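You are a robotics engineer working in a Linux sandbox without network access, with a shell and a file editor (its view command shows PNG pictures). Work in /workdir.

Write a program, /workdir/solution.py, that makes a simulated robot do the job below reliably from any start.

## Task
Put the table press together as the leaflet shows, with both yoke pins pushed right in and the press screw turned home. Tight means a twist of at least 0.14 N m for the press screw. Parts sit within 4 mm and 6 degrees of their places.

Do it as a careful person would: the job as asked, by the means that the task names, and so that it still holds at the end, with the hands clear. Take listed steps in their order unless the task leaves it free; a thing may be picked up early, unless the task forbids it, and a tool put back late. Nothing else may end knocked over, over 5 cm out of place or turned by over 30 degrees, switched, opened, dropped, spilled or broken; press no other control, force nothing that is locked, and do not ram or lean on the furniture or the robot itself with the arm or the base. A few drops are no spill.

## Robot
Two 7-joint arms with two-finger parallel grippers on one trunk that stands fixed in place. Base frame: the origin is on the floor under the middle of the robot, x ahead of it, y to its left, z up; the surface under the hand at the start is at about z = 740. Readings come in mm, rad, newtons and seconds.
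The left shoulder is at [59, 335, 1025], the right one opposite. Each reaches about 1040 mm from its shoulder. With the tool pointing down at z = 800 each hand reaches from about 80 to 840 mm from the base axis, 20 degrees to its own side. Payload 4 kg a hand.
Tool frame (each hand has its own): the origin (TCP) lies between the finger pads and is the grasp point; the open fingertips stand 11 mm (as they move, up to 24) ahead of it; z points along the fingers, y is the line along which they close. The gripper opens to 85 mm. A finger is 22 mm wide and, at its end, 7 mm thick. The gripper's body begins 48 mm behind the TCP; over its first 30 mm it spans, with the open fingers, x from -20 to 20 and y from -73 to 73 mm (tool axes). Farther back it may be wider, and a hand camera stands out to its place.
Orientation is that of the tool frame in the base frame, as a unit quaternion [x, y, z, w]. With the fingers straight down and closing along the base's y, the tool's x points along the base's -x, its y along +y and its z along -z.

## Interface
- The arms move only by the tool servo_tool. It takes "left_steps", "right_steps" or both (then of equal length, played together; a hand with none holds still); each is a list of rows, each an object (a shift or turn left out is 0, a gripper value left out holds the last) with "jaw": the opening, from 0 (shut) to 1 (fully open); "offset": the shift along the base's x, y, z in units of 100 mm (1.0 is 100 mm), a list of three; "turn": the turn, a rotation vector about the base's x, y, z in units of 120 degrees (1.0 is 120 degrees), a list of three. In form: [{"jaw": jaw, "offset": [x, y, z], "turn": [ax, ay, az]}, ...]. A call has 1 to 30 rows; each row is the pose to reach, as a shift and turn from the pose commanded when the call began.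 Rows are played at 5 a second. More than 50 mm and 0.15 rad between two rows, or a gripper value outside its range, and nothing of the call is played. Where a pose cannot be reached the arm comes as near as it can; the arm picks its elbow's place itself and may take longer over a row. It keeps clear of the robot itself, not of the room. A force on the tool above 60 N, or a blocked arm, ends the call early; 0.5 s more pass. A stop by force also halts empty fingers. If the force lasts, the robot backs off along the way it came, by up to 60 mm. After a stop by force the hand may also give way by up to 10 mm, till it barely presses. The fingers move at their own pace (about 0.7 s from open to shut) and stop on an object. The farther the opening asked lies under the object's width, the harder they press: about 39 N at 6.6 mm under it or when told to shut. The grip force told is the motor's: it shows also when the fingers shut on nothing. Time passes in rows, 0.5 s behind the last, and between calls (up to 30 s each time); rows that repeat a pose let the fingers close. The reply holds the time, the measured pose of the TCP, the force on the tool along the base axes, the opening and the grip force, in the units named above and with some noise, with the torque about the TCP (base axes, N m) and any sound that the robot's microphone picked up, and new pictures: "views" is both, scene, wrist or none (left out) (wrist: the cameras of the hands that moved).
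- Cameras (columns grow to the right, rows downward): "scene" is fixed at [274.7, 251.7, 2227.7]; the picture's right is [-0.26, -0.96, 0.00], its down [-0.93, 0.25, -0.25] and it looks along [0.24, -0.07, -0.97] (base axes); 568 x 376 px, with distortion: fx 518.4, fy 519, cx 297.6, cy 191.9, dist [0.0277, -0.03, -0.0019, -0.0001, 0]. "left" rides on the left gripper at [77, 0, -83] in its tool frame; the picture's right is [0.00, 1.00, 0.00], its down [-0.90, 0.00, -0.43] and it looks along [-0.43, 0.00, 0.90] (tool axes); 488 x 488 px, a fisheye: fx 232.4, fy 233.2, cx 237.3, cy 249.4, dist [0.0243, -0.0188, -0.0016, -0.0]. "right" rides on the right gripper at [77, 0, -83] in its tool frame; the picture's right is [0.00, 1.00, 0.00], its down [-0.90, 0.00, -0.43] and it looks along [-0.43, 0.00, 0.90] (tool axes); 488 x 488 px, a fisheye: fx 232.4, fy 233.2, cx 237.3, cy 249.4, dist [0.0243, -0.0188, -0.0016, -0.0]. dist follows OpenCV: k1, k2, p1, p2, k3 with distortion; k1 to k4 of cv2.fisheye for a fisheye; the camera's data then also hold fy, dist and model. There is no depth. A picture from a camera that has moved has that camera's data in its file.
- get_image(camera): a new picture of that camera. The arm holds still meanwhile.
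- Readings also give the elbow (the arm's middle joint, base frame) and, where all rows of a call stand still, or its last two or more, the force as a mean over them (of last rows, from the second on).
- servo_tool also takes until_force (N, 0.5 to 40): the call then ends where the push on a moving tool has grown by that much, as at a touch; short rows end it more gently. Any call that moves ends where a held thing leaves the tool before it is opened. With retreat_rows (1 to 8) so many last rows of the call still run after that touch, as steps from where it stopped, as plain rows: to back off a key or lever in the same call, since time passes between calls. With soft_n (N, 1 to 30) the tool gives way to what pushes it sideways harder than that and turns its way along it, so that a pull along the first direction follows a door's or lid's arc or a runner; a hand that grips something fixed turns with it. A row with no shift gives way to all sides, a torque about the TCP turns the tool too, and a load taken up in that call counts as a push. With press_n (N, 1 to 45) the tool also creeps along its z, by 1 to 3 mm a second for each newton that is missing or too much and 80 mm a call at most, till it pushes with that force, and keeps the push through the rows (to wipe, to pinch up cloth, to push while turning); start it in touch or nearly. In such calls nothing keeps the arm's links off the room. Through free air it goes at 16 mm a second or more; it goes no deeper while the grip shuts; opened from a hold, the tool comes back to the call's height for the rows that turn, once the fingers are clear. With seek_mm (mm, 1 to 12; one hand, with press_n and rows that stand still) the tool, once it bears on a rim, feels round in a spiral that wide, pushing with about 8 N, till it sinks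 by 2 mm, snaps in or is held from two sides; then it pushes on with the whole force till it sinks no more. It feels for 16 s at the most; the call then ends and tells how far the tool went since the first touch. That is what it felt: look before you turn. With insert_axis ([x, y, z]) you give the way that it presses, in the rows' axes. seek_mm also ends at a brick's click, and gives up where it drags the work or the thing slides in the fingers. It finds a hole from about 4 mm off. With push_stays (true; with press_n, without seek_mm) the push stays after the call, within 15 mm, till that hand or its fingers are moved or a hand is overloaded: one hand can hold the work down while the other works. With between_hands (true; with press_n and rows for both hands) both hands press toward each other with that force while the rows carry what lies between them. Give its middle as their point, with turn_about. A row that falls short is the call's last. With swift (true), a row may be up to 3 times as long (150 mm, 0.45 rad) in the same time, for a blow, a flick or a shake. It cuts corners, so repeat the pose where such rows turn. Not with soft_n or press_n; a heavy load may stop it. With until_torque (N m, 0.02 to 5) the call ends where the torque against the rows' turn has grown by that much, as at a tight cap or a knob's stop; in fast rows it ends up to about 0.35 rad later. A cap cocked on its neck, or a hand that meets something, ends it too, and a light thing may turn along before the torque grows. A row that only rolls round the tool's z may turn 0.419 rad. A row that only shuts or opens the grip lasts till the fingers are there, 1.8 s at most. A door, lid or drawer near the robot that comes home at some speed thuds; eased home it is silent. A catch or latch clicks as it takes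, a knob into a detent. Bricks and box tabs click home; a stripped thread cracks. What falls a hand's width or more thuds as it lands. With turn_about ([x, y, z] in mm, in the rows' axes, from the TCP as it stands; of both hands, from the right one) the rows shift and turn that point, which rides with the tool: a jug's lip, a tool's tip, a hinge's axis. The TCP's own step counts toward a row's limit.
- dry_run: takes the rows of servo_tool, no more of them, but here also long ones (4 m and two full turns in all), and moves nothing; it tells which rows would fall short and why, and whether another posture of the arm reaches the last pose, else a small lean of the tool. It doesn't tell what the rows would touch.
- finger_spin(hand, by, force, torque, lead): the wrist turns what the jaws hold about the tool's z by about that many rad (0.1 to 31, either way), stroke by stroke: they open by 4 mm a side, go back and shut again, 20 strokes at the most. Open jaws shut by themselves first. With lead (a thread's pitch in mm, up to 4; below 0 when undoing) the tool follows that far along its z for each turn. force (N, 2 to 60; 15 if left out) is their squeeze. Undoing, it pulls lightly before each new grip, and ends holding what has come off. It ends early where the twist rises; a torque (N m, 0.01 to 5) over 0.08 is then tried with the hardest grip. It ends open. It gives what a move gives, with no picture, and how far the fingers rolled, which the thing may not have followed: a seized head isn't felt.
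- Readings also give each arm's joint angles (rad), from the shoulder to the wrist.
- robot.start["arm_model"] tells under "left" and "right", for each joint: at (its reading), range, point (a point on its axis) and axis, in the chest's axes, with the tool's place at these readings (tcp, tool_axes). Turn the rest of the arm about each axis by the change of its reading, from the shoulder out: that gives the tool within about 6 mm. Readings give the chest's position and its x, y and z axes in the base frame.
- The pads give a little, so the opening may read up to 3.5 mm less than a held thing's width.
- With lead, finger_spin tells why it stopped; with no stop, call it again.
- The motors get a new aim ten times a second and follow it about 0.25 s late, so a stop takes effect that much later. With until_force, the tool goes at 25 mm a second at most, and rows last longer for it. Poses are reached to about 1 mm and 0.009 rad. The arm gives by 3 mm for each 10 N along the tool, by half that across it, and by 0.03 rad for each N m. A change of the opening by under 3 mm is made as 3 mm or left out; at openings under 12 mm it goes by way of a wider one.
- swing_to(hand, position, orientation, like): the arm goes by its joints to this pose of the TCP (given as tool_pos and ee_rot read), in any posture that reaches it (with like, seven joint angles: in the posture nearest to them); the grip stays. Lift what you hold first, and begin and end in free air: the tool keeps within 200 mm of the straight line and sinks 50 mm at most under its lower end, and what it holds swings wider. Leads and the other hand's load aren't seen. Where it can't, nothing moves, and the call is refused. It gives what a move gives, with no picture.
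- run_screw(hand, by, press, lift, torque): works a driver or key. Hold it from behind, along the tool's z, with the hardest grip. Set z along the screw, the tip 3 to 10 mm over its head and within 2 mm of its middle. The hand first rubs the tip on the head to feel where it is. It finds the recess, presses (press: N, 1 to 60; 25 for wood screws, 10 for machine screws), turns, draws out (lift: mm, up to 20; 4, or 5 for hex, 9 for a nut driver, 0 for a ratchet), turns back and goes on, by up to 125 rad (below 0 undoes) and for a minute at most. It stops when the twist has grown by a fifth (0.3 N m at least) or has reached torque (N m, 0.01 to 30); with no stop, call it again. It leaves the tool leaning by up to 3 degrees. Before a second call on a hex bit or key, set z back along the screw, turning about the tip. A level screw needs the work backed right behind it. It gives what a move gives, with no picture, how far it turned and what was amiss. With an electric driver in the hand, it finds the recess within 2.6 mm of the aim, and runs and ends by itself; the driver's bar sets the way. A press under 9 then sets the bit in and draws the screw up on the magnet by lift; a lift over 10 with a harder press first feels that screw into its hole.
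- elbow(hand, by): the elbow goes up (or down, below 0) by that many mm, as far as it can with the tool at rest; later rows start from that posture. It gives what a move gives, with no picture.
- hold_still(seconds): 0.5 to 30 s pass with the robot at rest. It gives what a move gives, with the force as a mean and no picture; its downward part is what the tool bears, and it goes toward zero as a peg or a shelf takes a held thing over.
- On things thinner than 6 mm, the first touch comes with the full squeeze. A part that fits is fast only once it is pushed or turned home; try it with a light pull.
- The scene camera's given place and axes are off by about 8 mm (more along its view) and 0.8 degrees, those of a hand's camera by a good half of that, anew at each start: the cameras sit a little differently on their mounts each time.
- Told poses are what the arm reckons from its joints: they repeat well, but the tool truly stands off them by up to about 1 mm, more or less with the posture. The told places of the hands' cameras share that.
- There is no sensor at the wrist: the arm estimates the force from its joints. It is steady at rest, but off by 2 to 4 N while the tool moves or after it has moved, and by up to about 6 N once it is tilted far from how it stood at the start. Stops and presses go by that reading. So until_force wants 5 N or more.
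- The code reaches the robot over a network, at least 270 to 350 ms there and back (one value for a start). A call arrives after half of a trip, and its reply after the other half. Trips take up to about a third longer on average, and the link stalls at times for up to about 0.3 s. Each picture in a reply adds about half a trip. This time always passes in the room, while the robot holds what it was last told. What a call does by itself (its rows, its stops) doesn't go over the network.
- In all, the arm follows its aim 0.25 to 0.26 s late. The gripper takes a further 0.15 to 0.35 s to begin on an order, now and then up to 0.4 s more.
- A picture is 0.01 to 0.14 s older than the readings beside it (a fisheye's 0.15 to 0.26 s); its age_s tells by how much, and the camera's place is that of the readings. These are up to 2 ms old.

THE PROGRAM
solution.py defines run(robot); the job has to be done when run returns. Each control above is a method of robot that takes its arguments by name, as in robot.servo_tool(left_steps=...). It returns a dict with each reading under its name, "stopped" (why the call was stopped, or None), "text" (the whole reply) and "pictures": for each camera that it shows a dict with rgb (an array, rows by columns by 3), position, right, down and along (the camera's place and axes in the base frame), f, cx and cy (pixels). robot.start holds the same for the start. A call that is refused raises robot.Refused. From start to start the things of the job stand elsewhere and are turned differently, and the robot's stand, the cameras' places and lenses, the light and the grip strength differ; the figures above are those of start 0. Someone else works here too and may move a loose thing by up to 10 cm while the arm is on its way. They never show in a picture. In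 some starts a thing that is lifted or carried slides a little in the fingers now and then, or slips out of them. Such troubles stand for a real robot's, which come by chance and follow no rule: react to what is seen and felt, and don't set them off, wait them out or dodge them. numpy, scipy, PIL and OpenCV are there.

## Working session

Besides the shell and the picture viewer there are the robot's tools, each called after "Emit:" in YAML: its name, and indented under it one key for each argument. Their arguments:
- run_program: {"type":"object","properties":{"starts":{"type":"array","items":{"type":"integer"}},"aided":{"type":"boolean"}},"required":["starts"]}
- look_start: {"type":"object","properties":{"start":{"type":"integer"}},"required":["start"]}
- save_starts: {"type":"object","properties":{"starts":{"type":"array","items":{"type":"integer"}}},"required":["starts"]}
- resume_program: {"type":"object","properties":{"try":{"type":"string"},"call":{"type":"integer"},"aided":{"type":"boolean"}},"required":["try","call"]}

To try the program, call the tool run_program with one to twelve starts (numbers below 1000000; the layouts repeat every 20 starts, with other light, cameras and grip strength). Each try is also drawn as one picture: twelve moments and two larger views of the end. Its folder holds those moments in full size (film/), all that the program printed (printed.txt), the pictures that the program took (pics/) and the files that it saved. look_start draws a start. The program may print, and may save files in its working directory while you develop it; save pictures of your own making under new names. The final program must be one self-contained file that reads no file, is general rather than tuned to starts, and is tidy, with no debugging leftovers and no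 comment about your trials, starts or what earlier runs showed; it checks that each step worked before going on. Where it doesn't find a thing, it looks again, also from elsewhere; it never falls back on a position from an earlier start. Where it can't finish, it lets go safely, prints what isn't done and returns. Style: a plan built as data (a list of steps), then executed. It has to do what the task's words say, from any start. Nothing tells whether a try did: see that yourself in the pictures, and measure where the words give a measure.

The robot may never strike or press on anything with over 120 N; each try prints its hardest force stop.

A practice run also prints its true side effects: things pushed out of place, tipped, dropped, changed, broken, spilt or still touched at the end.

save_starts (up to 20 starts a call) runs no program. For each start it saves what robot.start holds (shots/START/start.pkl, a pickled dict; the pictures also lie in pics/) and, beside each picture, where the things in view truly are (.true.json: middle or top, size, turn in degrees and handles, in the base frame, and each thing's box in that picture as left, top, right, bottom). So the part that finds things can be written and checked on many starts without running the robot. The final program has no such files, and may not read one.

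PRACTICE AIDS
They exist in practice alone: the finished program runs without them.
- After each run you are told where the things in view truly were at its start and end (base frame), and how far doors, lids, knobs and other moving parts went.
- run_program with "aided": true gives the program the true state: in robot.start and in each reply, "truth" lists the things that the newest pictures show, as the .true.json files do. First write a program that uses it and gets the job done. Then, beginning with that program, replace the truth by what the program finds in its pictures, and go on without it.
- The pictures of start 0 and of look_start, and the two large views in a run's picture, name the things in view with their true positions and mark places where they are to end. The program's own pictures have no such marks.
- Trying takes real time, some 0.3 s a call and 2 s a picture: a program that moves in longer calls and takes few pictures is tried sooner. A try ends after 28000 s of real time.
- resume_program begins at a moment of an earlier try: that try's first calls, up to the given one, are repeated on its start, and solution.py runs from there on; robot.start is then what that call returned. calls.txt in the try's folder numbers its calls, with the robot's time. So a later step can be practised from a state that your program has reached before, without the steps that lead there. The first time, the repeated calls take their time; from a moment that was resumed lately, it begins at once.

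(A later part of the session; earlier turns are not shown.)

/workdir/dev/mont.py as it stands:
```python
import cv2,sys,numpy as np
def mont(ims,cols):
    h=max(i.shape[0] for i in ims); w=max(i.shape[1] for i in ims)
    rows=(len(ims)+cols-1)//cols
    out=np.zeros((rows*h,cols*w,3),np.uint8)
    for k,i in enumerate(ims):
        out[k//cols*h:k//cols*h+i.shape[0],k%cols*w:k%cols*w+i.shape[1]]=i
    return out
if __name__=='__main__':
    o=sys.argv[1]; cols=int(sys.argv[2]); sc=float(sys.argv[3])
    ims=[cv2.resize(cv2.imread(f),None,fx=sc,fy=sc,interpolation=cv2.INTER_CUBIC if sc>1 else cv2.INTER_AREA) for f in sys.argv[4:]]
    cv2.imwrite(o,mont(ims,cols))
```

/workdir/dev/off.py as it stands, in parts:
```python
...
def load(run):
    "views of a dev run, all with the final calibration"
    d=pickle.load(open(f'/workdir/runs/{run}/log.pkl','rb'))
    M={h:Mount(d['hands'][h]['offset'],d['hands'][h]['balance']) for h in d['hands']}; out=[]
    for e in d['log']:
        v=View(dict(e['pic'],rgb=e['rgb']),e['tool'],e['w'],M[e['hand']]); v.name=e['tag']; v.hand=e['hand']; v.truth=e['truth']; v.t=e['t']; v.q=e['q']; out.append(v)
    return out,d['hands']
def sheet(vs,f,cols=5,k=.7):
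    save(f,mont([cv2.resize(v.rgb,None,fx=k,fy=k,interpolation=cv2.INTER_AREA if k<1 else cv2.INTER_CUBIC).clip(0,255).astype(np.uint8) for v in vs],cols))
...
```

```bash
cd /workdir; cat src/50_base.py src/60_parts.py src/70_bench.py
```

```text
# ---------------------------------------------------------------- the press base

FLOOR_TOP = TABLE + 66.6        # the slotted floor of the press
SOCKET_TOP = TABLE + 61.6
SOCKET_Y = 116.0
SOCKET_HALF = (12.6, 16.6)
SLOT_RADIUS = 64.0
WORK_AREA = ((220.0, 960.0), (-560.0, 800.0))


def floor_outline():
    """Slots, grooves and socket mouths. The base's frame lies on its floor, x away from the spout."""
    slot = [straight_edge((69.9, -13.4, 0), (69.9, 13.4, 0), X, trim=2.5),
            round_edge(57.8, 0, np.linspace(-10, 10, 5)), round_edge(74.3, 0, np.linspace(-10, 10, 3))]
    for s in (1, -1):
        slot += [straight_edge((58, s * 13.4, 0), (69.9, s * 13.4, 0), s * Y, 3.0, 2.5),
                 straight_edge((12, s * 2.05, 0), (54, s * 2.05, 0), s * Y, 10.0, 5.0)]
    mouth = rectangle_edges(6.6, 10.6, SOCKET_TOP - FLOOR_TOP, inward=1.0, spacing=3.0)
    return np.vstack([moved(turn(Z, 30 * k), np.vstack(slot)) for k in range(12)] +
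                     [moved(shift(y=s * SOCKET_Y), mouth) for s in (1, -1)])


FLOOR_OUTLINE = floor_outline()


def slot_pose(base, number):
    """The middle of a slot's mouth, with y pointing outward."""
    return base @ turn(Z, 30 * number - 90) @ shift(y=SLOT_RADIUS)


def spot_base(views):
    """The rough middle of the round red floor."""
    grid = level_grid(*WORK_AREA, FLOOR_TOP, 3.0)
    along, across = stencil_axes(130, 3.0, 0)
    radius = np.hypot(along, across)
    disc = [(0, contrast_stencil(radius < 78, (radius > 105) & (radius < 130) & (np.abs(across) < 90)))]
    charts = [view.chart(grid) for view in views]
    score, point, _ = max((best_match(redness(rgb) * seen, grid, disc) for rgb, seen in charts), key=lambda m: m[0])
    return point if score > 0.4 else None


def match_floor(view, near):
    """The base's pose in one picture, by the pattern of its slots."""
    grid = grid_around(near, 125, FLOOR_TOP, 1.0)
    rgb, seen = view.chart(grid)
    stencils = []
    for yaw in range(-14, 16, 2):
        along, across = stencil_axes(75, 1.0, yaw)
        radius, angle = np.hypot(along, across), np.radians(wrap(np.degrees(np.arctan2(across, along)), 30))
        slots = (radius > 58) & (radius * np.cos(angle) < 70) & (radius * np.abs(np.sin(angle)) < 13.4)
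        stencils.append((yaw, contrast_stencil((radius > 50) & (radius < 74) & ~slots, slots)))
    _, point, yaw = best_match(np.clip(rgb[..., 0] - rgb[..., 1], 0, None) * seen, grid, stencils)
    return fit_outline([view], lambda eye: FLOOR_OUTLINE, flat(*point, yaw), (9, 9, 9, 2, 2, 3), bright_red,
                       reaches=(5, 3, 2, 1.5))


def calibrate(views, near):
    """Finds the offset of a camera's mount and the base's pose from pictures taken from several sides."""
    fits = [(view, match_floor(view, near)) for view in views]
    fits = [(view, fit) for view, fit in fits if fit.share > 0.6 and fit.count > 150]
    if len(fits) < 3:
        return None
    marks = [(view, find_edges(view, fit.pose, FLOOR_OUTLINE, 1.5, bright_red)) for view, fit in fits]
    guess = flat(*np.mean([fit.pose[:2, 3] for _, fit in fits], 0), FLOOR_TOP, heading(fits[0][1].pose[:3, 0]))

    def base_of(values):
        return nudged(guess, np.array([values[6], values[7], 0, 0, 0, values[8]]))

    def misses(values):
        return np.concatenate([m.misses(view, inverse(view.camera(values[:6])) @ base_of(values))
                               for view, m in marks] + [0.1 * values[:3], values[3:6]])

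    best = least_squares(misses, np.zeros(9), loss="soft_l1", f_scale=0.4)
    if np.median(np.abs(best.fun)) > 0.6:
        return None
    views[0].mount.offset = best.x[:6]
    return base_of(best.x)


def balance_white(views, base):
    """Sets a camera's white balance by the grey table around the base."""
    grid = grid_around(base[:3, 3] + 100 * X, 200, TABLE, 4.0)
    views[0].mount.balance = np.ones(3, np.float32)
    colours = np.vstack([rgb[seen] for rgb, seen in (view.chart(grid) for view in views)])
    colours = colours[(np.ptp(colours, axis=1) < 0.3 * colours.max(1)) & (colours.max(1) < 250) & (colours.min(1) > 40)]
    if len(colours) > 100:
        grey = np.median(colours / colours.mean(1, keepdims=True), 0)
        views[0].mount.balance = (1 / grey).astype(np.float32)


# ---------------------------------------------------------------- the loose parts

STAVE = (26.0, 11.0, 100.0)     # a stave's frame lies on its top, x along its width
ROUNDING = 2.0
RACK_PITCH = 42.0
RACK_STAVE_TOP = TABLE + 106.0


def stave_outline(eye, shown=60.0):
    edges = box_outline(eye, (-STAVE[0] / 2, -STAVE[1] / 2, -STAVE[2]), (STAVE[0] / 2, STAVE[1] / 2, 0), (3, 1, 7), ROUNDING)
    return edges[edges[:, 2] > -shown]


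def rack_places():
    return [shift(y=RACK_PITCH * (k - 2.5)) for k in range(6)]


def rack_outline(eye):
    return np.vstack([moved(place, stave_outline(eye - place[:3, 3])) for place in rack_places()])


def find_rack(views, area):
    """The poses of a row of six standing staves."""
    grid = level_grid(*area, RACK_STAVE_TOP, 2.5)
    oak = evidence(views, oakness, grid, (-4, -25, -50))
    stencils = []
    for yaw in range(0, 180, 3):
        across, along = stencil_axes(135, 2.5, yaw)
        stave = (np.abs(wrap(along - RACK_PITCH / 2, RACK_PITCH)) < 5.5) & (np.abs(across) < 13) & (np.abs(along) < 120)
        stencils.append((yaw, contrast_stencil(stave, (np.abs(along) < 130) & (np.abs(across) < 26) & ~stave)))
    score, point, yaw = best_match(oak, grid, stencils)
    fit = fit_outline(views, rack_outline, flat(*point, yaw), (4, 4, 0, 0, 0, 3), oakness)
    return [fit.pose @ place for place in rack_places()] if score > 0.25 and fit.share > 0.25 else None


def stave_solid(stave):
    return box(stave, STAVE[0] / 2, STAVE[1] / 2, -STAVE[2], 0)


HOOP_INNER, HOOP_OUTER, HOOP_HEIGHT = 59.0, 78.0, 19.0      # its frame lies on its top


def hoop_outline(eye):
    return np.vstack([round_edge(HOOP_INNER, 0, np.arange(0, 360, 4), inward=1.0),
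                      cylinder_outline(eye, HOOP_OUTER, -HOOP_HEIGHT, 0, spacing=6.0)])


def find_hoop(views, area, top=TABLE + HOOP_HEIGHT):
    """The hoop's pose, by the step from its shaded inside to its rim all round."""
    grid = level_grid(*area, top, 2.5)
    light, grey = evidence(views, lightness, grid), evidence(views, greyness, grid)
    along, across = stencil_axes(80, 2.5, 0)
    radius, sector = np.hypot(along, across), np.degrees(np.arctan2(across, along)) // 45 % 8
    rim, shade = (radius > 61) & (radius < 72), (radius > 49) & (radius < 57)
    steps = np.sort([filtered(light, contrast_stencil(rim & (sector == k), shade & (sector == k))) for k in range(8)], 0)
    scores = steps[1:4].mean(0) * filtered(grey, rim / rim.sum()) ** 2
    at = np.unravel_index(scores.argmax(), scores.shape)
    fit = fit_outline(views, hoop_outline, pose(grid[at]), (4, 4, 0, 0, 0, 0))
    return scores[at], fit


PLATE_RADIUS, PLATE_THICK, POST_RADIUS, PLATE_HEIGHT = 55.0, 11.0, 11.0, 93.0       # its frame lies on its underside


def plate_outline(eye):
    return np.vstack([cylinder_outline(eye, PLATE_RADIUS, 0, PLATE_THICK, spacing=5.0),
                      round_edge(POST_RADIUS, PLATE_HEIGHT, np.arange(0, 360, 10))])


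def find_plate(views, area, bottom=TABLE):
    grid = level_grid(*area, bottom + PLATE_THICK, 2.5)
    radius = np.hypot(*stencil_axes(75, 2.5, 0))
    disc = contrast_stencil((radius > 25) & (radius < 53), (radius > 60) & (radius < 75))
    score, point, _ = best_match(evidence(views, oakness, grid), grid, [(0, disc)])
    fit = fit_outline(views, plate_outline, pose(point - PLATE_THICK * Z), (4, 4, 0, 0, 0, 0))
    return score, fit


BAR_HALF, BAR_SIDE, NUT_RADIUS = 126.0, 22.0, 17.0          # the yoke's frame lies on its nut, y along the bar
LEG_HALF, YOKE_HEIGHT = (6.0, 10.0), 176.0
YOKE_STAND_TOP = TABLE + 181.5


def yoke_outline(eye, shown=140.0):
    half = BAR_SIDE / 2
    bar = box_outline(eye, (-half, -BAR_HALF, -BAR_SIDE), (half, BAR_HALF, 0), (1.5, 6, 3))
    edges = [bar[np.abs(bar[:, 1]) > NUT_RADIUS + 4]]
    for side in (1, -1):
        middle = side * SOCKET_Y * Y
        leg = box_outline(eye, middle - (*LEG_HALF, YOKE_HEIGHT), middle + (*LEG_HALF, -BAR_SIDE), (1, 1.5, 6))
        leg = leg[(leg[:, 2] > -shown) & (leg[:, 2] < -BAR_SIDE - 1)]
        edges.append(unhidden(eye, leg, [box(np.eye(4), half + 1, BAR_HALF + 1, -BAR_SIDE, 1)]))
    return np.vstack(edges)


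def nut_outline(eye):
    return np.vstack([round_edge(NUT_RADIUS, 0, np.arange(0, 360, 10)), round_edge(6.5, 0, np.arange(0, 360, 15), 1.0)])


def find_yoke(views, area):
    grid = level_grid(*area, YOKE_STAND_TOP, 2.5)
    stencils = []
    for yaw in range(0, 180, 2):
        across, along = np.abs(stencil_axes(150, 2.5, yaw))
        bar = (across < 11) & (along > NUT_RADIUS) & (along < BAR_HALF)
        stencils.append((yaw, contrast_stencil(bar, (across < 24) & (along < BAR_HALF + 20) & ~bar)))
    score, point, yaw = best_match(evidence(views, greenness, grid, (-2, -18)), grid, stencils)
    fit = fit_outline(views, yoke_outline, flat(*point, yaw), (4, 4, 1, 0.3, 1, 2), greenness)
    return score, fit


# A pin's frame lies where handle and shaft meet, z toward the tip.
PIN_HANDLE, PIN_SHAFT = (8.0, 40.0), (4.0, 32.0)            # radius and length
PIN_IN_TRAY = TABLE + 18.0


def pin_outline(eye):
    handle = cylinder_outline(eye, PIN_HANDLE[0], -PIN_HANDLE[1], 0, spacing=2.0)
    shaft = cylinder_outline(eye, PIN_SHAFT[0], 0, PIN_SHAFT[1], (False, True), spacing=2.0)
    return np.vstack([handle[(handle[:, 2] < -0.1) | (eye[2] < 0)],
                      unhidden(eye, shaft, [cylinder(np.eye(4), PIN_HANDLE[0], -PIN_HANDLE[1], 0)])])


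def find_pins(views, area, height=PIN_IN_TRAY):
    grid = level_grid(*area, height + 2, 2.0)
    black = evidence(views, blackness, grid)
    steel = evidence(views, steeliness, grid)
    stencils = []
    for yaw in range(0, 360, 6):
        along, across = stencil_axes(52, 2.0, yaw)
        across = np.abs(across)
        handle, shaft = (across < 7) & (along > -39) & (along < -1), (across < 3) & (along > 3) & (along < 30)
        around = (across < 15) & (along > -47) & (along < 8) & ((across > 9) | (along < -41) | (along > 1))
        stencils.append((yaw, contrast_stencil(handle, around), shaft / shaft.sum()))
    scores = np.array([filtered(black, dark) * (0.7 + 0.3 * filtered(steel, bright)) for _, dark, bright in stencils])
    out = []
    for _ in range(3):
        k, *at = np.unravel_index(scores.argmax(), scores.shape)
        point, score = grid[tuple(at)], scores[(k, *at)]
        guess = frame((*point[:2], height), Z, turn(Z, stencils[k][0])[:3, 0])
        out.append((score, fit_outline(views, pin_outline, guess, (0, 3, 3, 5, 0, 0))))
        scores[:, Solid(guess @ shift(z=-20), (20, 14, 50)).distance(grid.reshape(-1, 3)).reshape(grid.shape[:2]) < 0] = 0
    return out


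# ---------------------------------------------------------------- the bench

HIGH = 1030.0                   # the fingertips pass over everything on the table


class Bench:
    """The two hands and what is known of the table."""

    def __init__(self, robot):
        self.robot = robot
        self.left, self.right = Hand(robot, "left"), Hand(robot, "right")
        self.base = None

    def other(self, hand):
        return self.right if hand is self.left else self.left

    def park(self, hand):
        place = tool_pose((330, hand.side * 440, 1100), hand.side * 45)
        if gap(hand.pose, place)[0] > 10:
            hand.travel(place, HIGH)

    def use(self, hand):
        """Makes room for this hand."""
        self.park(self.other(hand))
        return hand

    def views(self, hand, stations, height=HIGH):
        """Pictures from a row of poses."""
        pictures = []
        for station in stations:
            hand.travel(station, height)
            pictures.append(hand.look())
        return pictures


def find_base(bench):
    """Finds the press base, and by it the true places of both hand cameras."""
    for hand in (bench.left, bench.right):
        hand.swing(tool_pose((330, hand.side * 440, 1100), hand.side * 45))
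    near = None
    for hand in (bench.left, bench.right):
        bench.use(hand)
        for x, y in ((480, 150), (650, 150), (480, -100), (480, 400)):
            if near is None:
                near = spot_base(bench.views(hand, [hand.viewpoint(np.array([x, y, FLOOR_TOP]), 0, 340, off_axis=20)]))
        if near is None:
            raise Failed("the press base is nowhere to be seen")
        views, base = [], None
        for yaw, distance, tilt in ((0, 190, 0), (0, 200, 25), (90, 180, 0), (180, 190, 0), (135, 230, 0), (45, 230, 0)):
            lean = tilt * turn(Z, hand.side * yaw)[:2, 0]
            views += bench.views(hand, [hand.viewpoint(near, hand.side * yaw, distance, lean)], 0)
            base = calibrate(views, near) if len(views) >= 4 else None
            if base is not None:
                break
        if base is None:
            raise Failed(f"the {hand.name} camera does not make out the slots of the base")
        balance_white(views, base)
        hand.base = bench.base = base
        near = base[:3, 3]
```

```bash
cd /workdir; cat dev/devtools.py dev/embed.py dev/off.py; cat dev/m_stave.py; cut -c1-260 dev/m_hoop.py; cat dev/m_survey.py; ls runs/013_start25 runs/013_start25/pics v | head -150
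```

```text
# ---------------------------------------------------------------- DEV
import pickle, time, traceback
np.set_printoptions(suppress=True, precision=2, linewidth=200)
LOG, TAG = [], ["start"]
_trace = open("trace.txt", "w") if __name__ != "core" else None
def trace(*a):
    print(*a, file=_trace, flush=True)
_look = Hand.look
def _logged(self):
    v = _look(self)
    pic = self.reply["pictures"][self.name]
    LOG.append(dict(tag=TAG[0], hand=self.name, pic={k: pic[k] for k in pic if k != "rgb"}, rgb=np.asarray(pic["rgb"], np.uint8), tool=self.pose, w=self.opening,
                    offset=self.mount.offset.copy(), balance=self.mount.balance.copy(), t=self.reply["t"], truth=self.reply.get("truth"), q=self.joints))
    trace(f"   look#{len(LOG)-1} {TAG[0]} {self.name} t={self.reply['t']:.0f}")
    return v
Hand.look = _logged
def dump(bench=None):
    extra = {}
    if bench is not None:
        extra = {h.name: dict(offset=h.mount.offset, balance=h.mount.balance, base=getattr(h, "base", None)) for h in (bench.left, bench.right)}
    pickle.dump(dict(log=LOG, hands=extra), open("log.pkl", "wb"))
def where(p):
    y, l = yaw_and_lean(p)
    return f"{p[:3,3]} yaw {y:.1f} lean {l}"
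def part(p):
    return f"{p[:3,3]} yaw {heading(p[:3,0]):.1f} z {p[:3,2]*57.3}"
def restore(robot, run):
    s = STATE[run]
    trace("start keys", [k for k in robot.start if "arm" in k or "chest" in k])
    for k, v in s["start"].items():
        robot.start.setdefault(k, v)
    bench = Bench(robot)
    for h in (bench.left, bench.right):
        d = s["hands"][h.name]; h.mount.offset, h.mount.balance, h.base = d["offset"], d["balance"], d["base"]
    bench.base = bench.left.base
    return bench
def side_look(bench, h, target, yaw, dist, tilt):
    return bench.views(h, [h.viewpoint(np.array(target, float), yaw, dist, tilt * turn(Z, yaw)[:2, 0])], 1000)[0]
"embed.py run... : prints a literal with the state of these runs (keyed by the start's first left joint reading order)"
import sys,pickle,base64,zlib
out={}
for run in sys.argv[1:]:
    d=pickle.load(open(f'/workdir/runs/{run}/log.pkl','rb')); L=int(run.split('start')[1])%20
    st=pickle.load(open(f'/workdir/shots/{L}/start.pkl','rb'))
    out[run]=dict(hands=d['hands'],start={k:st[k] for k in ('arm_model','chest position','chest axes')})
print('STATE = pickle.loads(__import__("zlib").decompress(__import__("base64").b64decode("%s")))'%base64.b64encode(zlib.compress(pickle.dumps(out))).decode())
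import sys; sys.path.insert(0,'/workdir/dev')
from core import *
import core, pickle, time
from mont import mont
np.set_printoptions(suppress=True,precision=2,linewidth=200)
def save(f,im): cv2.imwrite(f,np.ascontiguousarray(np.clip(im,0,255).astype(np.uint8)[:,:,::-1]))
def oldlog(f,M=None):
    M=M or {'left':Mount(),'right':Mount()}; out=[]
    for e in pickle.load(open(f,'rb')):
        v=View(e['pic'],pose(e['p'],e['R']),e['w'],M[e['hand']]); v.name=e['name']; v.hand=e['hand']; out.append(v)
    return out,M
def draw(view,items,k=3,box=None,g=.8):
    "items: list of (pose, model or outline)"
    im=cv2.resize(255*(view.rgb/255)**g,None,fx=k,fy=k,interpolation=cv2.INTER_CUBIC).clip(0,255).astype(np.uint8); allp=[]
    for i,(p,m) in enumerate(items):
        o=m(apply(inverse(p),view.eye)) if callable(m) else m
        P=apply(p,o[:,:3]); uv=view.project(P); ok=view.shows(P); allp.append(uv)
        for q,s in zip(uv,ok): cv2.circle(im,tuple(int(round(16*((a+.5)*k-.5))) for a in q),20,[(0,255,0),(0,255,255),(255,255,0)][i%3] if s else (255,0,255),-1,cv2.LINE_AA,4)
    if box:
        c=np.vstack(allp); c=((c.min(0)+c.max(0))/2*k).astype(int); h=box*k//2; im=np.pad(im,((h,h),(h,h),(0,0))); c=np.clip(c,0,488*k-1); im=im[c[1]:c[1]+2*h,c[0]:c[0]+2*h]
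    return im
def load(run):
    "views of a dev run, all with the final calibration"
    d=pickle.load(open(f'/workdir/runs/{run}/log.pkl','rb'))
    M={h:Mount(d['hands'][h]['offset'],d['hands'][h]['balance']) for h in d['hands']}; out=[]
    for e in d['log']:
        v=View(dict(e['pic'],rgb=e['rgb']),e['tool'],e['w'],M[e['hand']]); v.name=e['tag']; v.hand=e['hand']; v.truth=e['truth']; v.t=e['t']; v.q=e['q']; out.append(v)
    return out,d['hands']
def sheet(vs,f,cols=5,k=.7):
    save(f,mont([cv2.resize(v.rgb,None,fx=k,fy=k,interpolation=cv2.INTER_AREA if k<1 else cv2.INTER_CUBIC).clip(0,255).astype(np.uint8) for v in vs],cols))
import glob, json
SURVEYS={int(d.split('start')[1])%20:d.split('/')[-1] for d in sorted(glob.glob('/workdir/runs/00[789]_*')) if 'start33' not in d}
def truth(layout,name):
    d=json.load(open(f'/workdir/shots/{layout%20}/pics/000_scene.true.json'))
    return [t for t in d['things'] if t['name']==name]

SLOT_DEPTH = 21.6
def seat(base, slot):
    return slot_pose(base, slot) @ shift(z=STAVE[2] - SLOT_DEPTH)

def stave_hold(spin, tilt):
    return shift(z=-2) @ turn(Z, spin) @ turn(Y, -tilt) @ FINGERS_DOWN

def plan_staves(bench, staves, free, solids):
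    ways = [(hand, wide, tilt) for hand in (bench.left, bench.right) for wide in (0, 1) for tilt in (0, 10, 20, 30, -10, -20)]
    def take_cost(stave, hand, wide, tilt, flip):
        tool = stave @ stave_hold(90 * wide + flip, tilt)
        if hand.chain.strain(shift(z=30) @ tool) > 0 or hand_clearance(tool, 26 + 15 * wide, [s for s in solids if s.distance(stave[None, :3, 3])[0] > 5]) < 4:
            return np.inf
        return hand.awkwardness(tool) + abs(tilt) * (1 if tilt > 0 else 2) + 200 * wide
    def put_cost(slot, hand, wide, tilt, flip):
        tool = seat(bench.base, slot) @ stave_hold(90 * wide + flip, tilt)
        if hand.chain.strain(shift(z=115) @ tool) > 0 or (wide and not {(slot + 1) % 12, (slot - 1) % 12} <= set(free)):
            return np.inf
        return hand.awkwardness(tool)
    takes = np.array([[[take_cost(s, *w, f) for f in (0, 180)] for w in ways] for s in staves])
    puts = np.array([[[put_cost(s, *w, f) for f in (0, 180)] for w in ways] for s in free])
    total = takes.min(-1)[:, None] + puts.min(-1)[None]
    far = np.array([[length((s[:3, 3] - w[0].chain.shoulder)[:2]) for w in ways] for s in staves])
    total = total + 0.02 * far[:, None]
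    near = np.array([[length((s[:3,3] - seat(bench.base, k)[:3,3])) for k in free] for s in staves])
    rows, cols = linear_sum_assignment(total.min(-1).clip(None, 1e5) + 0.01 * near)
    jobs = []
    for i, j in zip(rows, cols):
        k = total[i, j].argmin(); hand, wide, tilt = ways[k]
        jobs.append(dict(i=i, slot=free[j], hand=hand, wide=wide, tilt=tilt, take=90 * wide + 180 * takes[i, k].argmin(), put=90 * wide + 180 * puts[j, k].argmin(), cost=total[i, j, k]))
    return sorted(jobs, key=lambda j: (-j["wide"], j["hand"].name, -staves[j["i"]][0, 3]))

def run(robot):
    bench = Bench(robot)
    try:
        find_base(bench)
        TAG[0] = "survey"
        y = bench.base[1, 3]; staves = []
        for h in (bench.right, bench.left):
            bench.use(h)
            vs = bench.views(h, [h.viewpoint(np.array([bench.base[0, 3] + dx, y + h.side * 220, 800]), h.side * 90, 280, off_axis=20) for dx in (-80, 130)])
            staves += find_rack(vs, ((220, 900), sorted((y + h.side * 100, y + h.side * 400))))
        free = list(range(12)); placed = []
        while staves:
            jobs = plan_staves(bench, staves, free, [stave_solid(s) for s in staves + placed])
            j = jobs[0]; h = bench.use(j["hand"]); stave = staves.pop(j["i"]); free.remove(j["slot"])
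            trace("JOB", j["hand"].name, *[j[k] for k in ("slot", "wide", "tilt", "take", "put")])
            hold = stave_hold(j["take"], j["tilt"]); op = 26 + 15 * j["wide"]
            TAG[0] = "pregrip"
            h.travel(h.eased(shift(z=45) @ stave @ hold), 960, opening=op)
            v = h.look()
            f = fit_outline([v], stave_outline, stave, (3, 3, 0, 0, 0, 1), oakness)
            trace("  refit", round(f.share, 2), f.count, (inverse(stave) @ f.pose)[:3, 3])
            if f.share > 0.4: stave = f.pose
            r = h.move(shift(z=28) @ stave @ hold, stave @ hold, step=15, until_force=10)
            h.set_opening(0)
            held = inverse(h.pose) @ stave
            held = held @ shift(*(-apply(inverse(held), np.zeros(3)) * [j["wide"], 1 - j["wide"], 0] * -1))
            r = h.move(shift(z=30) @ h.pose, step=15)
            goal = seat(h.base, j["slot"]) @ turn(Z, j["put"] - j["take"])
            over = pose(h.base[:3, 3] + (100 + 90) * Z, goal[:3, :3])
            h.travel(over @ inverse(held), 1000)
            TAG[0] = "hover"
            v = h.look(); LOG[-1]["truth"] = dict(held=held, slot=j["slot"], placed=list(placed), job={k: x for k, x in j.items() if k != "hand"})
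            f = fit_outline([v], lambda eye: stave_outline(eye, 101), held, (2, 0.3, 0.7, 0.3, 1, 0.3) if not j["wide"] else (0.3, 2, .7, 1, 0.3, 0.3), oakness, carried=True)
            trace("  inhand", round(f.share, 2), f.count, "foot", apply(inverse(held) @ f.pose, [0, 0, -100]) + [0, 0, 100], "top", (inverse(held) @ f.pose)[:3, 3], h.reply[h.name + "_grasp_force"])
            occ = [stave_solid(inverse(h.base) @ s) for s in placed + [h.pose @ held]]
            occ = [Solid(o.pose, tuple(np.array(o.half) + 2)) for o in occ]
            fb = fit_outline([v], lambda eye: unhidden(eye, FLOOR_OUTLINE, occ), h.base, (2, 2, 2, .5, .5, .5), bright_red)
            slot_now = slot_pose(fb.pose, j["slot"])
            trace("  base", round(fb.share, 2), fb.count, (inverse(slot_pose(h.base, j["slot"]) @ turn(Z, j["put"] - j["take"])) @ slot_now)[:3, 3])
            goal = seat(h.base, j["slot"]) @ turn(Z, j["put"] - j["take"]); goal[:3, 3] = seat(fb.pose, j["slot"])[:3, 3]
            goal[:2, 3] = slot_now[:2, 3]
            def tool_at(dx, dy, depth): return goal @ shift(dx, dy, SLOT_DEPTH - depth) @ inverse(f.pose)
            def depth_now(): return FLOOR_TOP - apply(h.pose @ f.pose, [0, 0, -100])[2]
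            h.move(tool_at(0, 0, -90), tool_at(0, 0, -4), step=25)
            def peck(dx, dy):
                h.move(shift(z=depth_now() + 3) @ h.pose, tool_at(dx, dy, -3))
                r = h.move(tool_at(dx, dy, 7), step=2.5, until_force=6)
                return round(depth_now(), 1)
            if len(placed) in (0, 3, 11):
                xs = np.arange(-3, 3.1, .5)
                trace("  scan x", [float(peck(x, 0)) for x in xs]); trace("  scan y", [float(peck(0, x)) for x in xs])
            for n, (dx, dy) in enumerate([(0, 0), (1.2, 0), (-1.2, 0), (0, 1.2), (0, -1.2), (1.2, 1.2), (-1.2, 1.2), (1.2, -1.2), (-1.2, -1.2), (2.4, 0), (-2.4, 0)]):
                d = peck(dx, dy)
                if d > 4.5: break
            f0 = h.force.copy()
            r = h.move(shift(z=depth_now() - 26) @ h.pose, step=3, until_force=10, soft_n=3)
            trace("  pecks", n, d, "then", round(depth_now(), 1), f0, h.force, (inverse(goal) @ h.pose @ f.pose)[:3, 3], str(r)[:60])
            
            h.set_opening(op - 3)
            h.move(shift(z=40) @ h.pose)
            placed.append(goal)
        TAG[0] = "ring"
        h = bench.use(bench.left)
        bench.views(h, [h.viewpoint(bench.base[:3, 3] + 86 * Z, yaw, 200) for yaw in (90, 0)])
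    except Exception:
        traceback.print_exc()
    dump(bench)
STATE = pickle.loads(__import__("zlib").decompress(__import__("base64").b64decode("eJzdV3tQFEca57GICGpUouIZS8sYEYIBjZ6aSE9EaYSI4Ba+EHGBwVlAFthZYHnFJw9vVSyG8kEqZzTmwvk4E8rzsIyzCRzxHYOgR8wpCIdPXoeinALXM92zzOJCeXXWVer6D+j9fl9/3zdf92/6NxsVhVpnK3Fkcq4GR0+vGeFaVpXEz
RUN = "012_start25"

def run(robot):
    bench = restore(robot, RUN)
    L, R = bench.left, bench.right
    try:
        b = bench.base[:3, 3]
        TAG[0] = "survey"
        vs = bench.views(L, [L.viewpoint(np.array([b[0] + dx, b[1] + dy, TABLE]), 90, 380, off_axis=20) for dx, dy in ((200, 100), (200, 420), (-40, 420))])
        A = ((200, 940), (-100, 820))
        hoop, plate = find_hoop(vs, A)[1].pose, find_plate(vs, A)[1].pose
        trace(part(hoop), part(plate))
        # hoop
        hold = shift(-68.5, 0, -9 + fingertip(19)) @ turn(Z, 90) @ FINGERS_DOWN
        TAG[0] = "hoop pre"
        L.travel(shift(z=50) @ hoop @ hold, 1000, opening=36)
        f = fit_outline([L.look()], hoop_outline, hoop, (3, 3, 0, 0, 0, 0)); trace("refit", f.share, f.count, part(f.pose)); hoop = f.pose
        r = L.move(shift(z=15) @ hoop @ hold, hoop @ hold, step=10, until_force=8)
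        L.set_opening(0); L.call("hold_still", seconds=1); f0, m0 = L.force, L.moment
        trace("grip", r, L.opening, L.force)
        held = inverse(L.pose) @ hoop
        L.move(shift(z=30) @ L.pose, step=10); L.call("hold_still", seconds=1)
        trace("lifted", L.opening, L.force - f0, L.moment - m0)
        TAG[0] = "hoop lifted"
        f = fit_outline([L.look()], hoop_outline, held, (2, 2, 2, 3, 3, 0), carried=True); trace("inhand", f.share, f.count, part(L.pose @ f.pose), part(L.pose @ held))
        seat = pose(L.base[:3, 3] + (100 - 21.6 + 3) * Z)
        L.travel(shift(z=150) @ seat @ inverse(held), 1000)
        TAG[0] = "hoop under"
        side_look(bench, R, seat[:3, 3] + 140 * Z, 20, 200, 75); LOG[-1]["truth"] = L.pose @ held
        bench.park(R)
        L.move(shift(z=30) @ seat @ inverse(held))
        TAG[0] = "hoop hover"
        f = fit_outline([L.look()], hoop_outline, held, (2, 2, 2, 3, 3, 0), carried=True); trace("inhand", f.share, f.count, part(L.pose @ f.pose), part(L.pose @ held))
        now = L.pose @ f.pose
        held = inverse(L.pose) @ frame(now[:3, 3], X, now[:3, 2])
        def peck(dx, dy):
            L.move(shift(z=seat[2, 3] + 20 - (L.pose @ held)[2, 3]) @ L.pose, shift(dx, dy, 20) @ seat @ inverse(held))
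            L.move(shift(dx, dy, 9) @ seat @ inverse(held), step=2.5, until_force=6)
            return float(round((L.pose @ held)[2, 3] - seat[2, 3], 1))
        for d in (0, 1, -1, 2, -2, 3, -3):
            trace("peck", d, peck(d, 0), peck(0, d))
        peck(0, 0)
        r = L.move(shift(z=-5) @ seat @ inverse(held), step=2.5, until_force=8, soft_n=3)
        trace("down", str(r)[:40], part(L.pose @ held), L.force)
        TAG[0] = "hoop on"; L.look()
        L.set_opening(34); L.move(shift(z=50) @ L.pose)
        vs = [L.look()] + bench.views(L, [L.viewpoint(seat[:3, 3], 0, 200, (25, 0))], 0)
        f = fit_outline(vs, hoop_outline, seat, (3, 3, 4, 3, 3, 0)); trace("seated", f.share, f.count, part(f.pose), part(seat))
        TAG[0] = "plate side"
        side_look(bench, L, plate[:3, 3] + 20 * Z, -90, 200, 45)
    except Exception:
        traceback.print_exc()
    dump(bench)

def run(robot):
    bench = Bench(robot)
    try:
        t0 = time.time()
        TAG[0] = "base"
        find_base(bench)
        for h in (bench.left, bench.right):
            trace(h.name, h.mount.offset, h.mount.balance, part(h.base), h.joints)
        trace("real", time.time() - t0)
        TAG[0] = "survey"
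        h = bench.right
        bench.views(h, [h.viewpoint(np.array([x, y, TABLE]), yaw, d, off_axis=20) for x, y, yaw, d in
             ((520, -60, -90, 400), (760, -80, -90, 380), (780, -260, -90, 400), (500, -300, -90, 420))])
        h = bench.use(bench.left)
        bench.views(h, [h.viewpoint(np.array([x, y, TABLE]), yaw, d, off_axis=20) for x, y, yaw, d in
             ((480, 540, 90, 400), (720, 540, 90, 400), (720, 280, 90, 400), (480, 320, 90, 400))])
        trace("real", time.time() - t0, "sim", h.reply["t"])
    except Exception:
        traceback.print_exc()
    dump(bench)
runs/013_start25:
calls.txt
film
film.png
log.pkl
pics
printed.txt
solution.py
trace.txt

runs/013_start25/pics:
431_left.json
431_left.png
433_left.json
433_left.png
435_left.json
435_left.png
437_left.json
437_left.png
439_left.json
439_left.png
446_left.json
446_left.png
450_right.json
450_right.png
453_left.json
453_left.png
486_left.json
486_left.png
490_left.json
490_left.png
492_left.json
492_left.png
495_left.json
495_left.png

v:
a.png
all5.png
b.png
t17.png
t2.png
```

```bash
cd /workdir; cat runs/013_start25/trace.txt; tail -3 runs/013_start25/calls.txt; cat > /tmp/s.py <<'E'
import sys; sys.path.insert(0,'/workdir/dev')
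from off import *
vs,H=load('013_start25')
print([(i,v.name) for i,v in enumerate(vs)])
sheet(vs[3:],'v/a.png',cols=4,k=.85)
E
python3 /tmp/s.py
```

```text
start keys ['chest position', 'chest axes', 'arm_model']
   look#0 survey left t=718
   look#1 survey left t=722
   look#2 survey left t=726
[552.32 438.71 759.  ] yaw 0.0 z [ 0.   0.  57.3] [626.53  76.26 740.  ] yaw 0.0 z [ 0.   0.  57.3]
   look#3 hoop pre left t=730
refit 0.644927536231884 89 [550.96 439.21 759.  ] yaw 0.0 z [ 0.   0.  57.3]
grip None 18.9 [ 0.8 -2.7  2.5]
lifted 18.9 [-0.6  0.2 -6. ] [-0.01 -0.08  0.  ]
   look#4 hoop lifted left t=742
inhand 0.7570093457943925 81 [551.1  438.65 787.27] yaw 0.0 z [-1.21 -0.28 57.29] [551.01 439.55 789.48] yaw 0.0 z [-0.57  0.24 57.3 ]
   look#5 hoop under right t=751
   look#6 hoop hover left t=758
inhand 0.7102803738317757 76 [489.76  70.08 916.75] yaw 0.2 z [-0.28 -1.   57.29] [489.79  70.88 918.51] yaw 0.2 z [ 0.24  0.08 57.3 ]
peck 0 9.1 8.4
peck 1 8.9 8.9
peck -1 9.1 8.8
peck 2 9.2 9.9
peck -2 9.2 8.3
peck 3 9.9 9.1
peck -3 9.6 9.0
down stopped in row 6 (left hand): the force  [491.55  70.09 888.27] yaw -0.2 z [ 0.04 -0.03 57.3 ] [ 0.5 -2.9  0.8]
   look#7 hoop on left t=809
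   look#8 hoop on left t=814
   look#9 hoop on left t=819
seated 0.6401273885350318 201 [491.22  69.61 886.47] yaw -0.0 z [-1.63 -0.97 57.27] [489.6  70.2 888. ] yaw 0.0 z [ 0.   0.  57.3]
   look#10 plate side left t=832
440 825.4 s servo_tool
441 830.4 s servo_tool
442 831.5 s servo_tool
[(0, 'survey'), (1, 'survey'), (2, 'survey'), (3, 'hoop pre'), (4, 'hoop lifted'), (5, 'hoop under'), (6, 'hoop hover'), (7, 'hoop on'), (8, 'hoop on'), (9, 'hoop on'), (10, 'plate side')]
```

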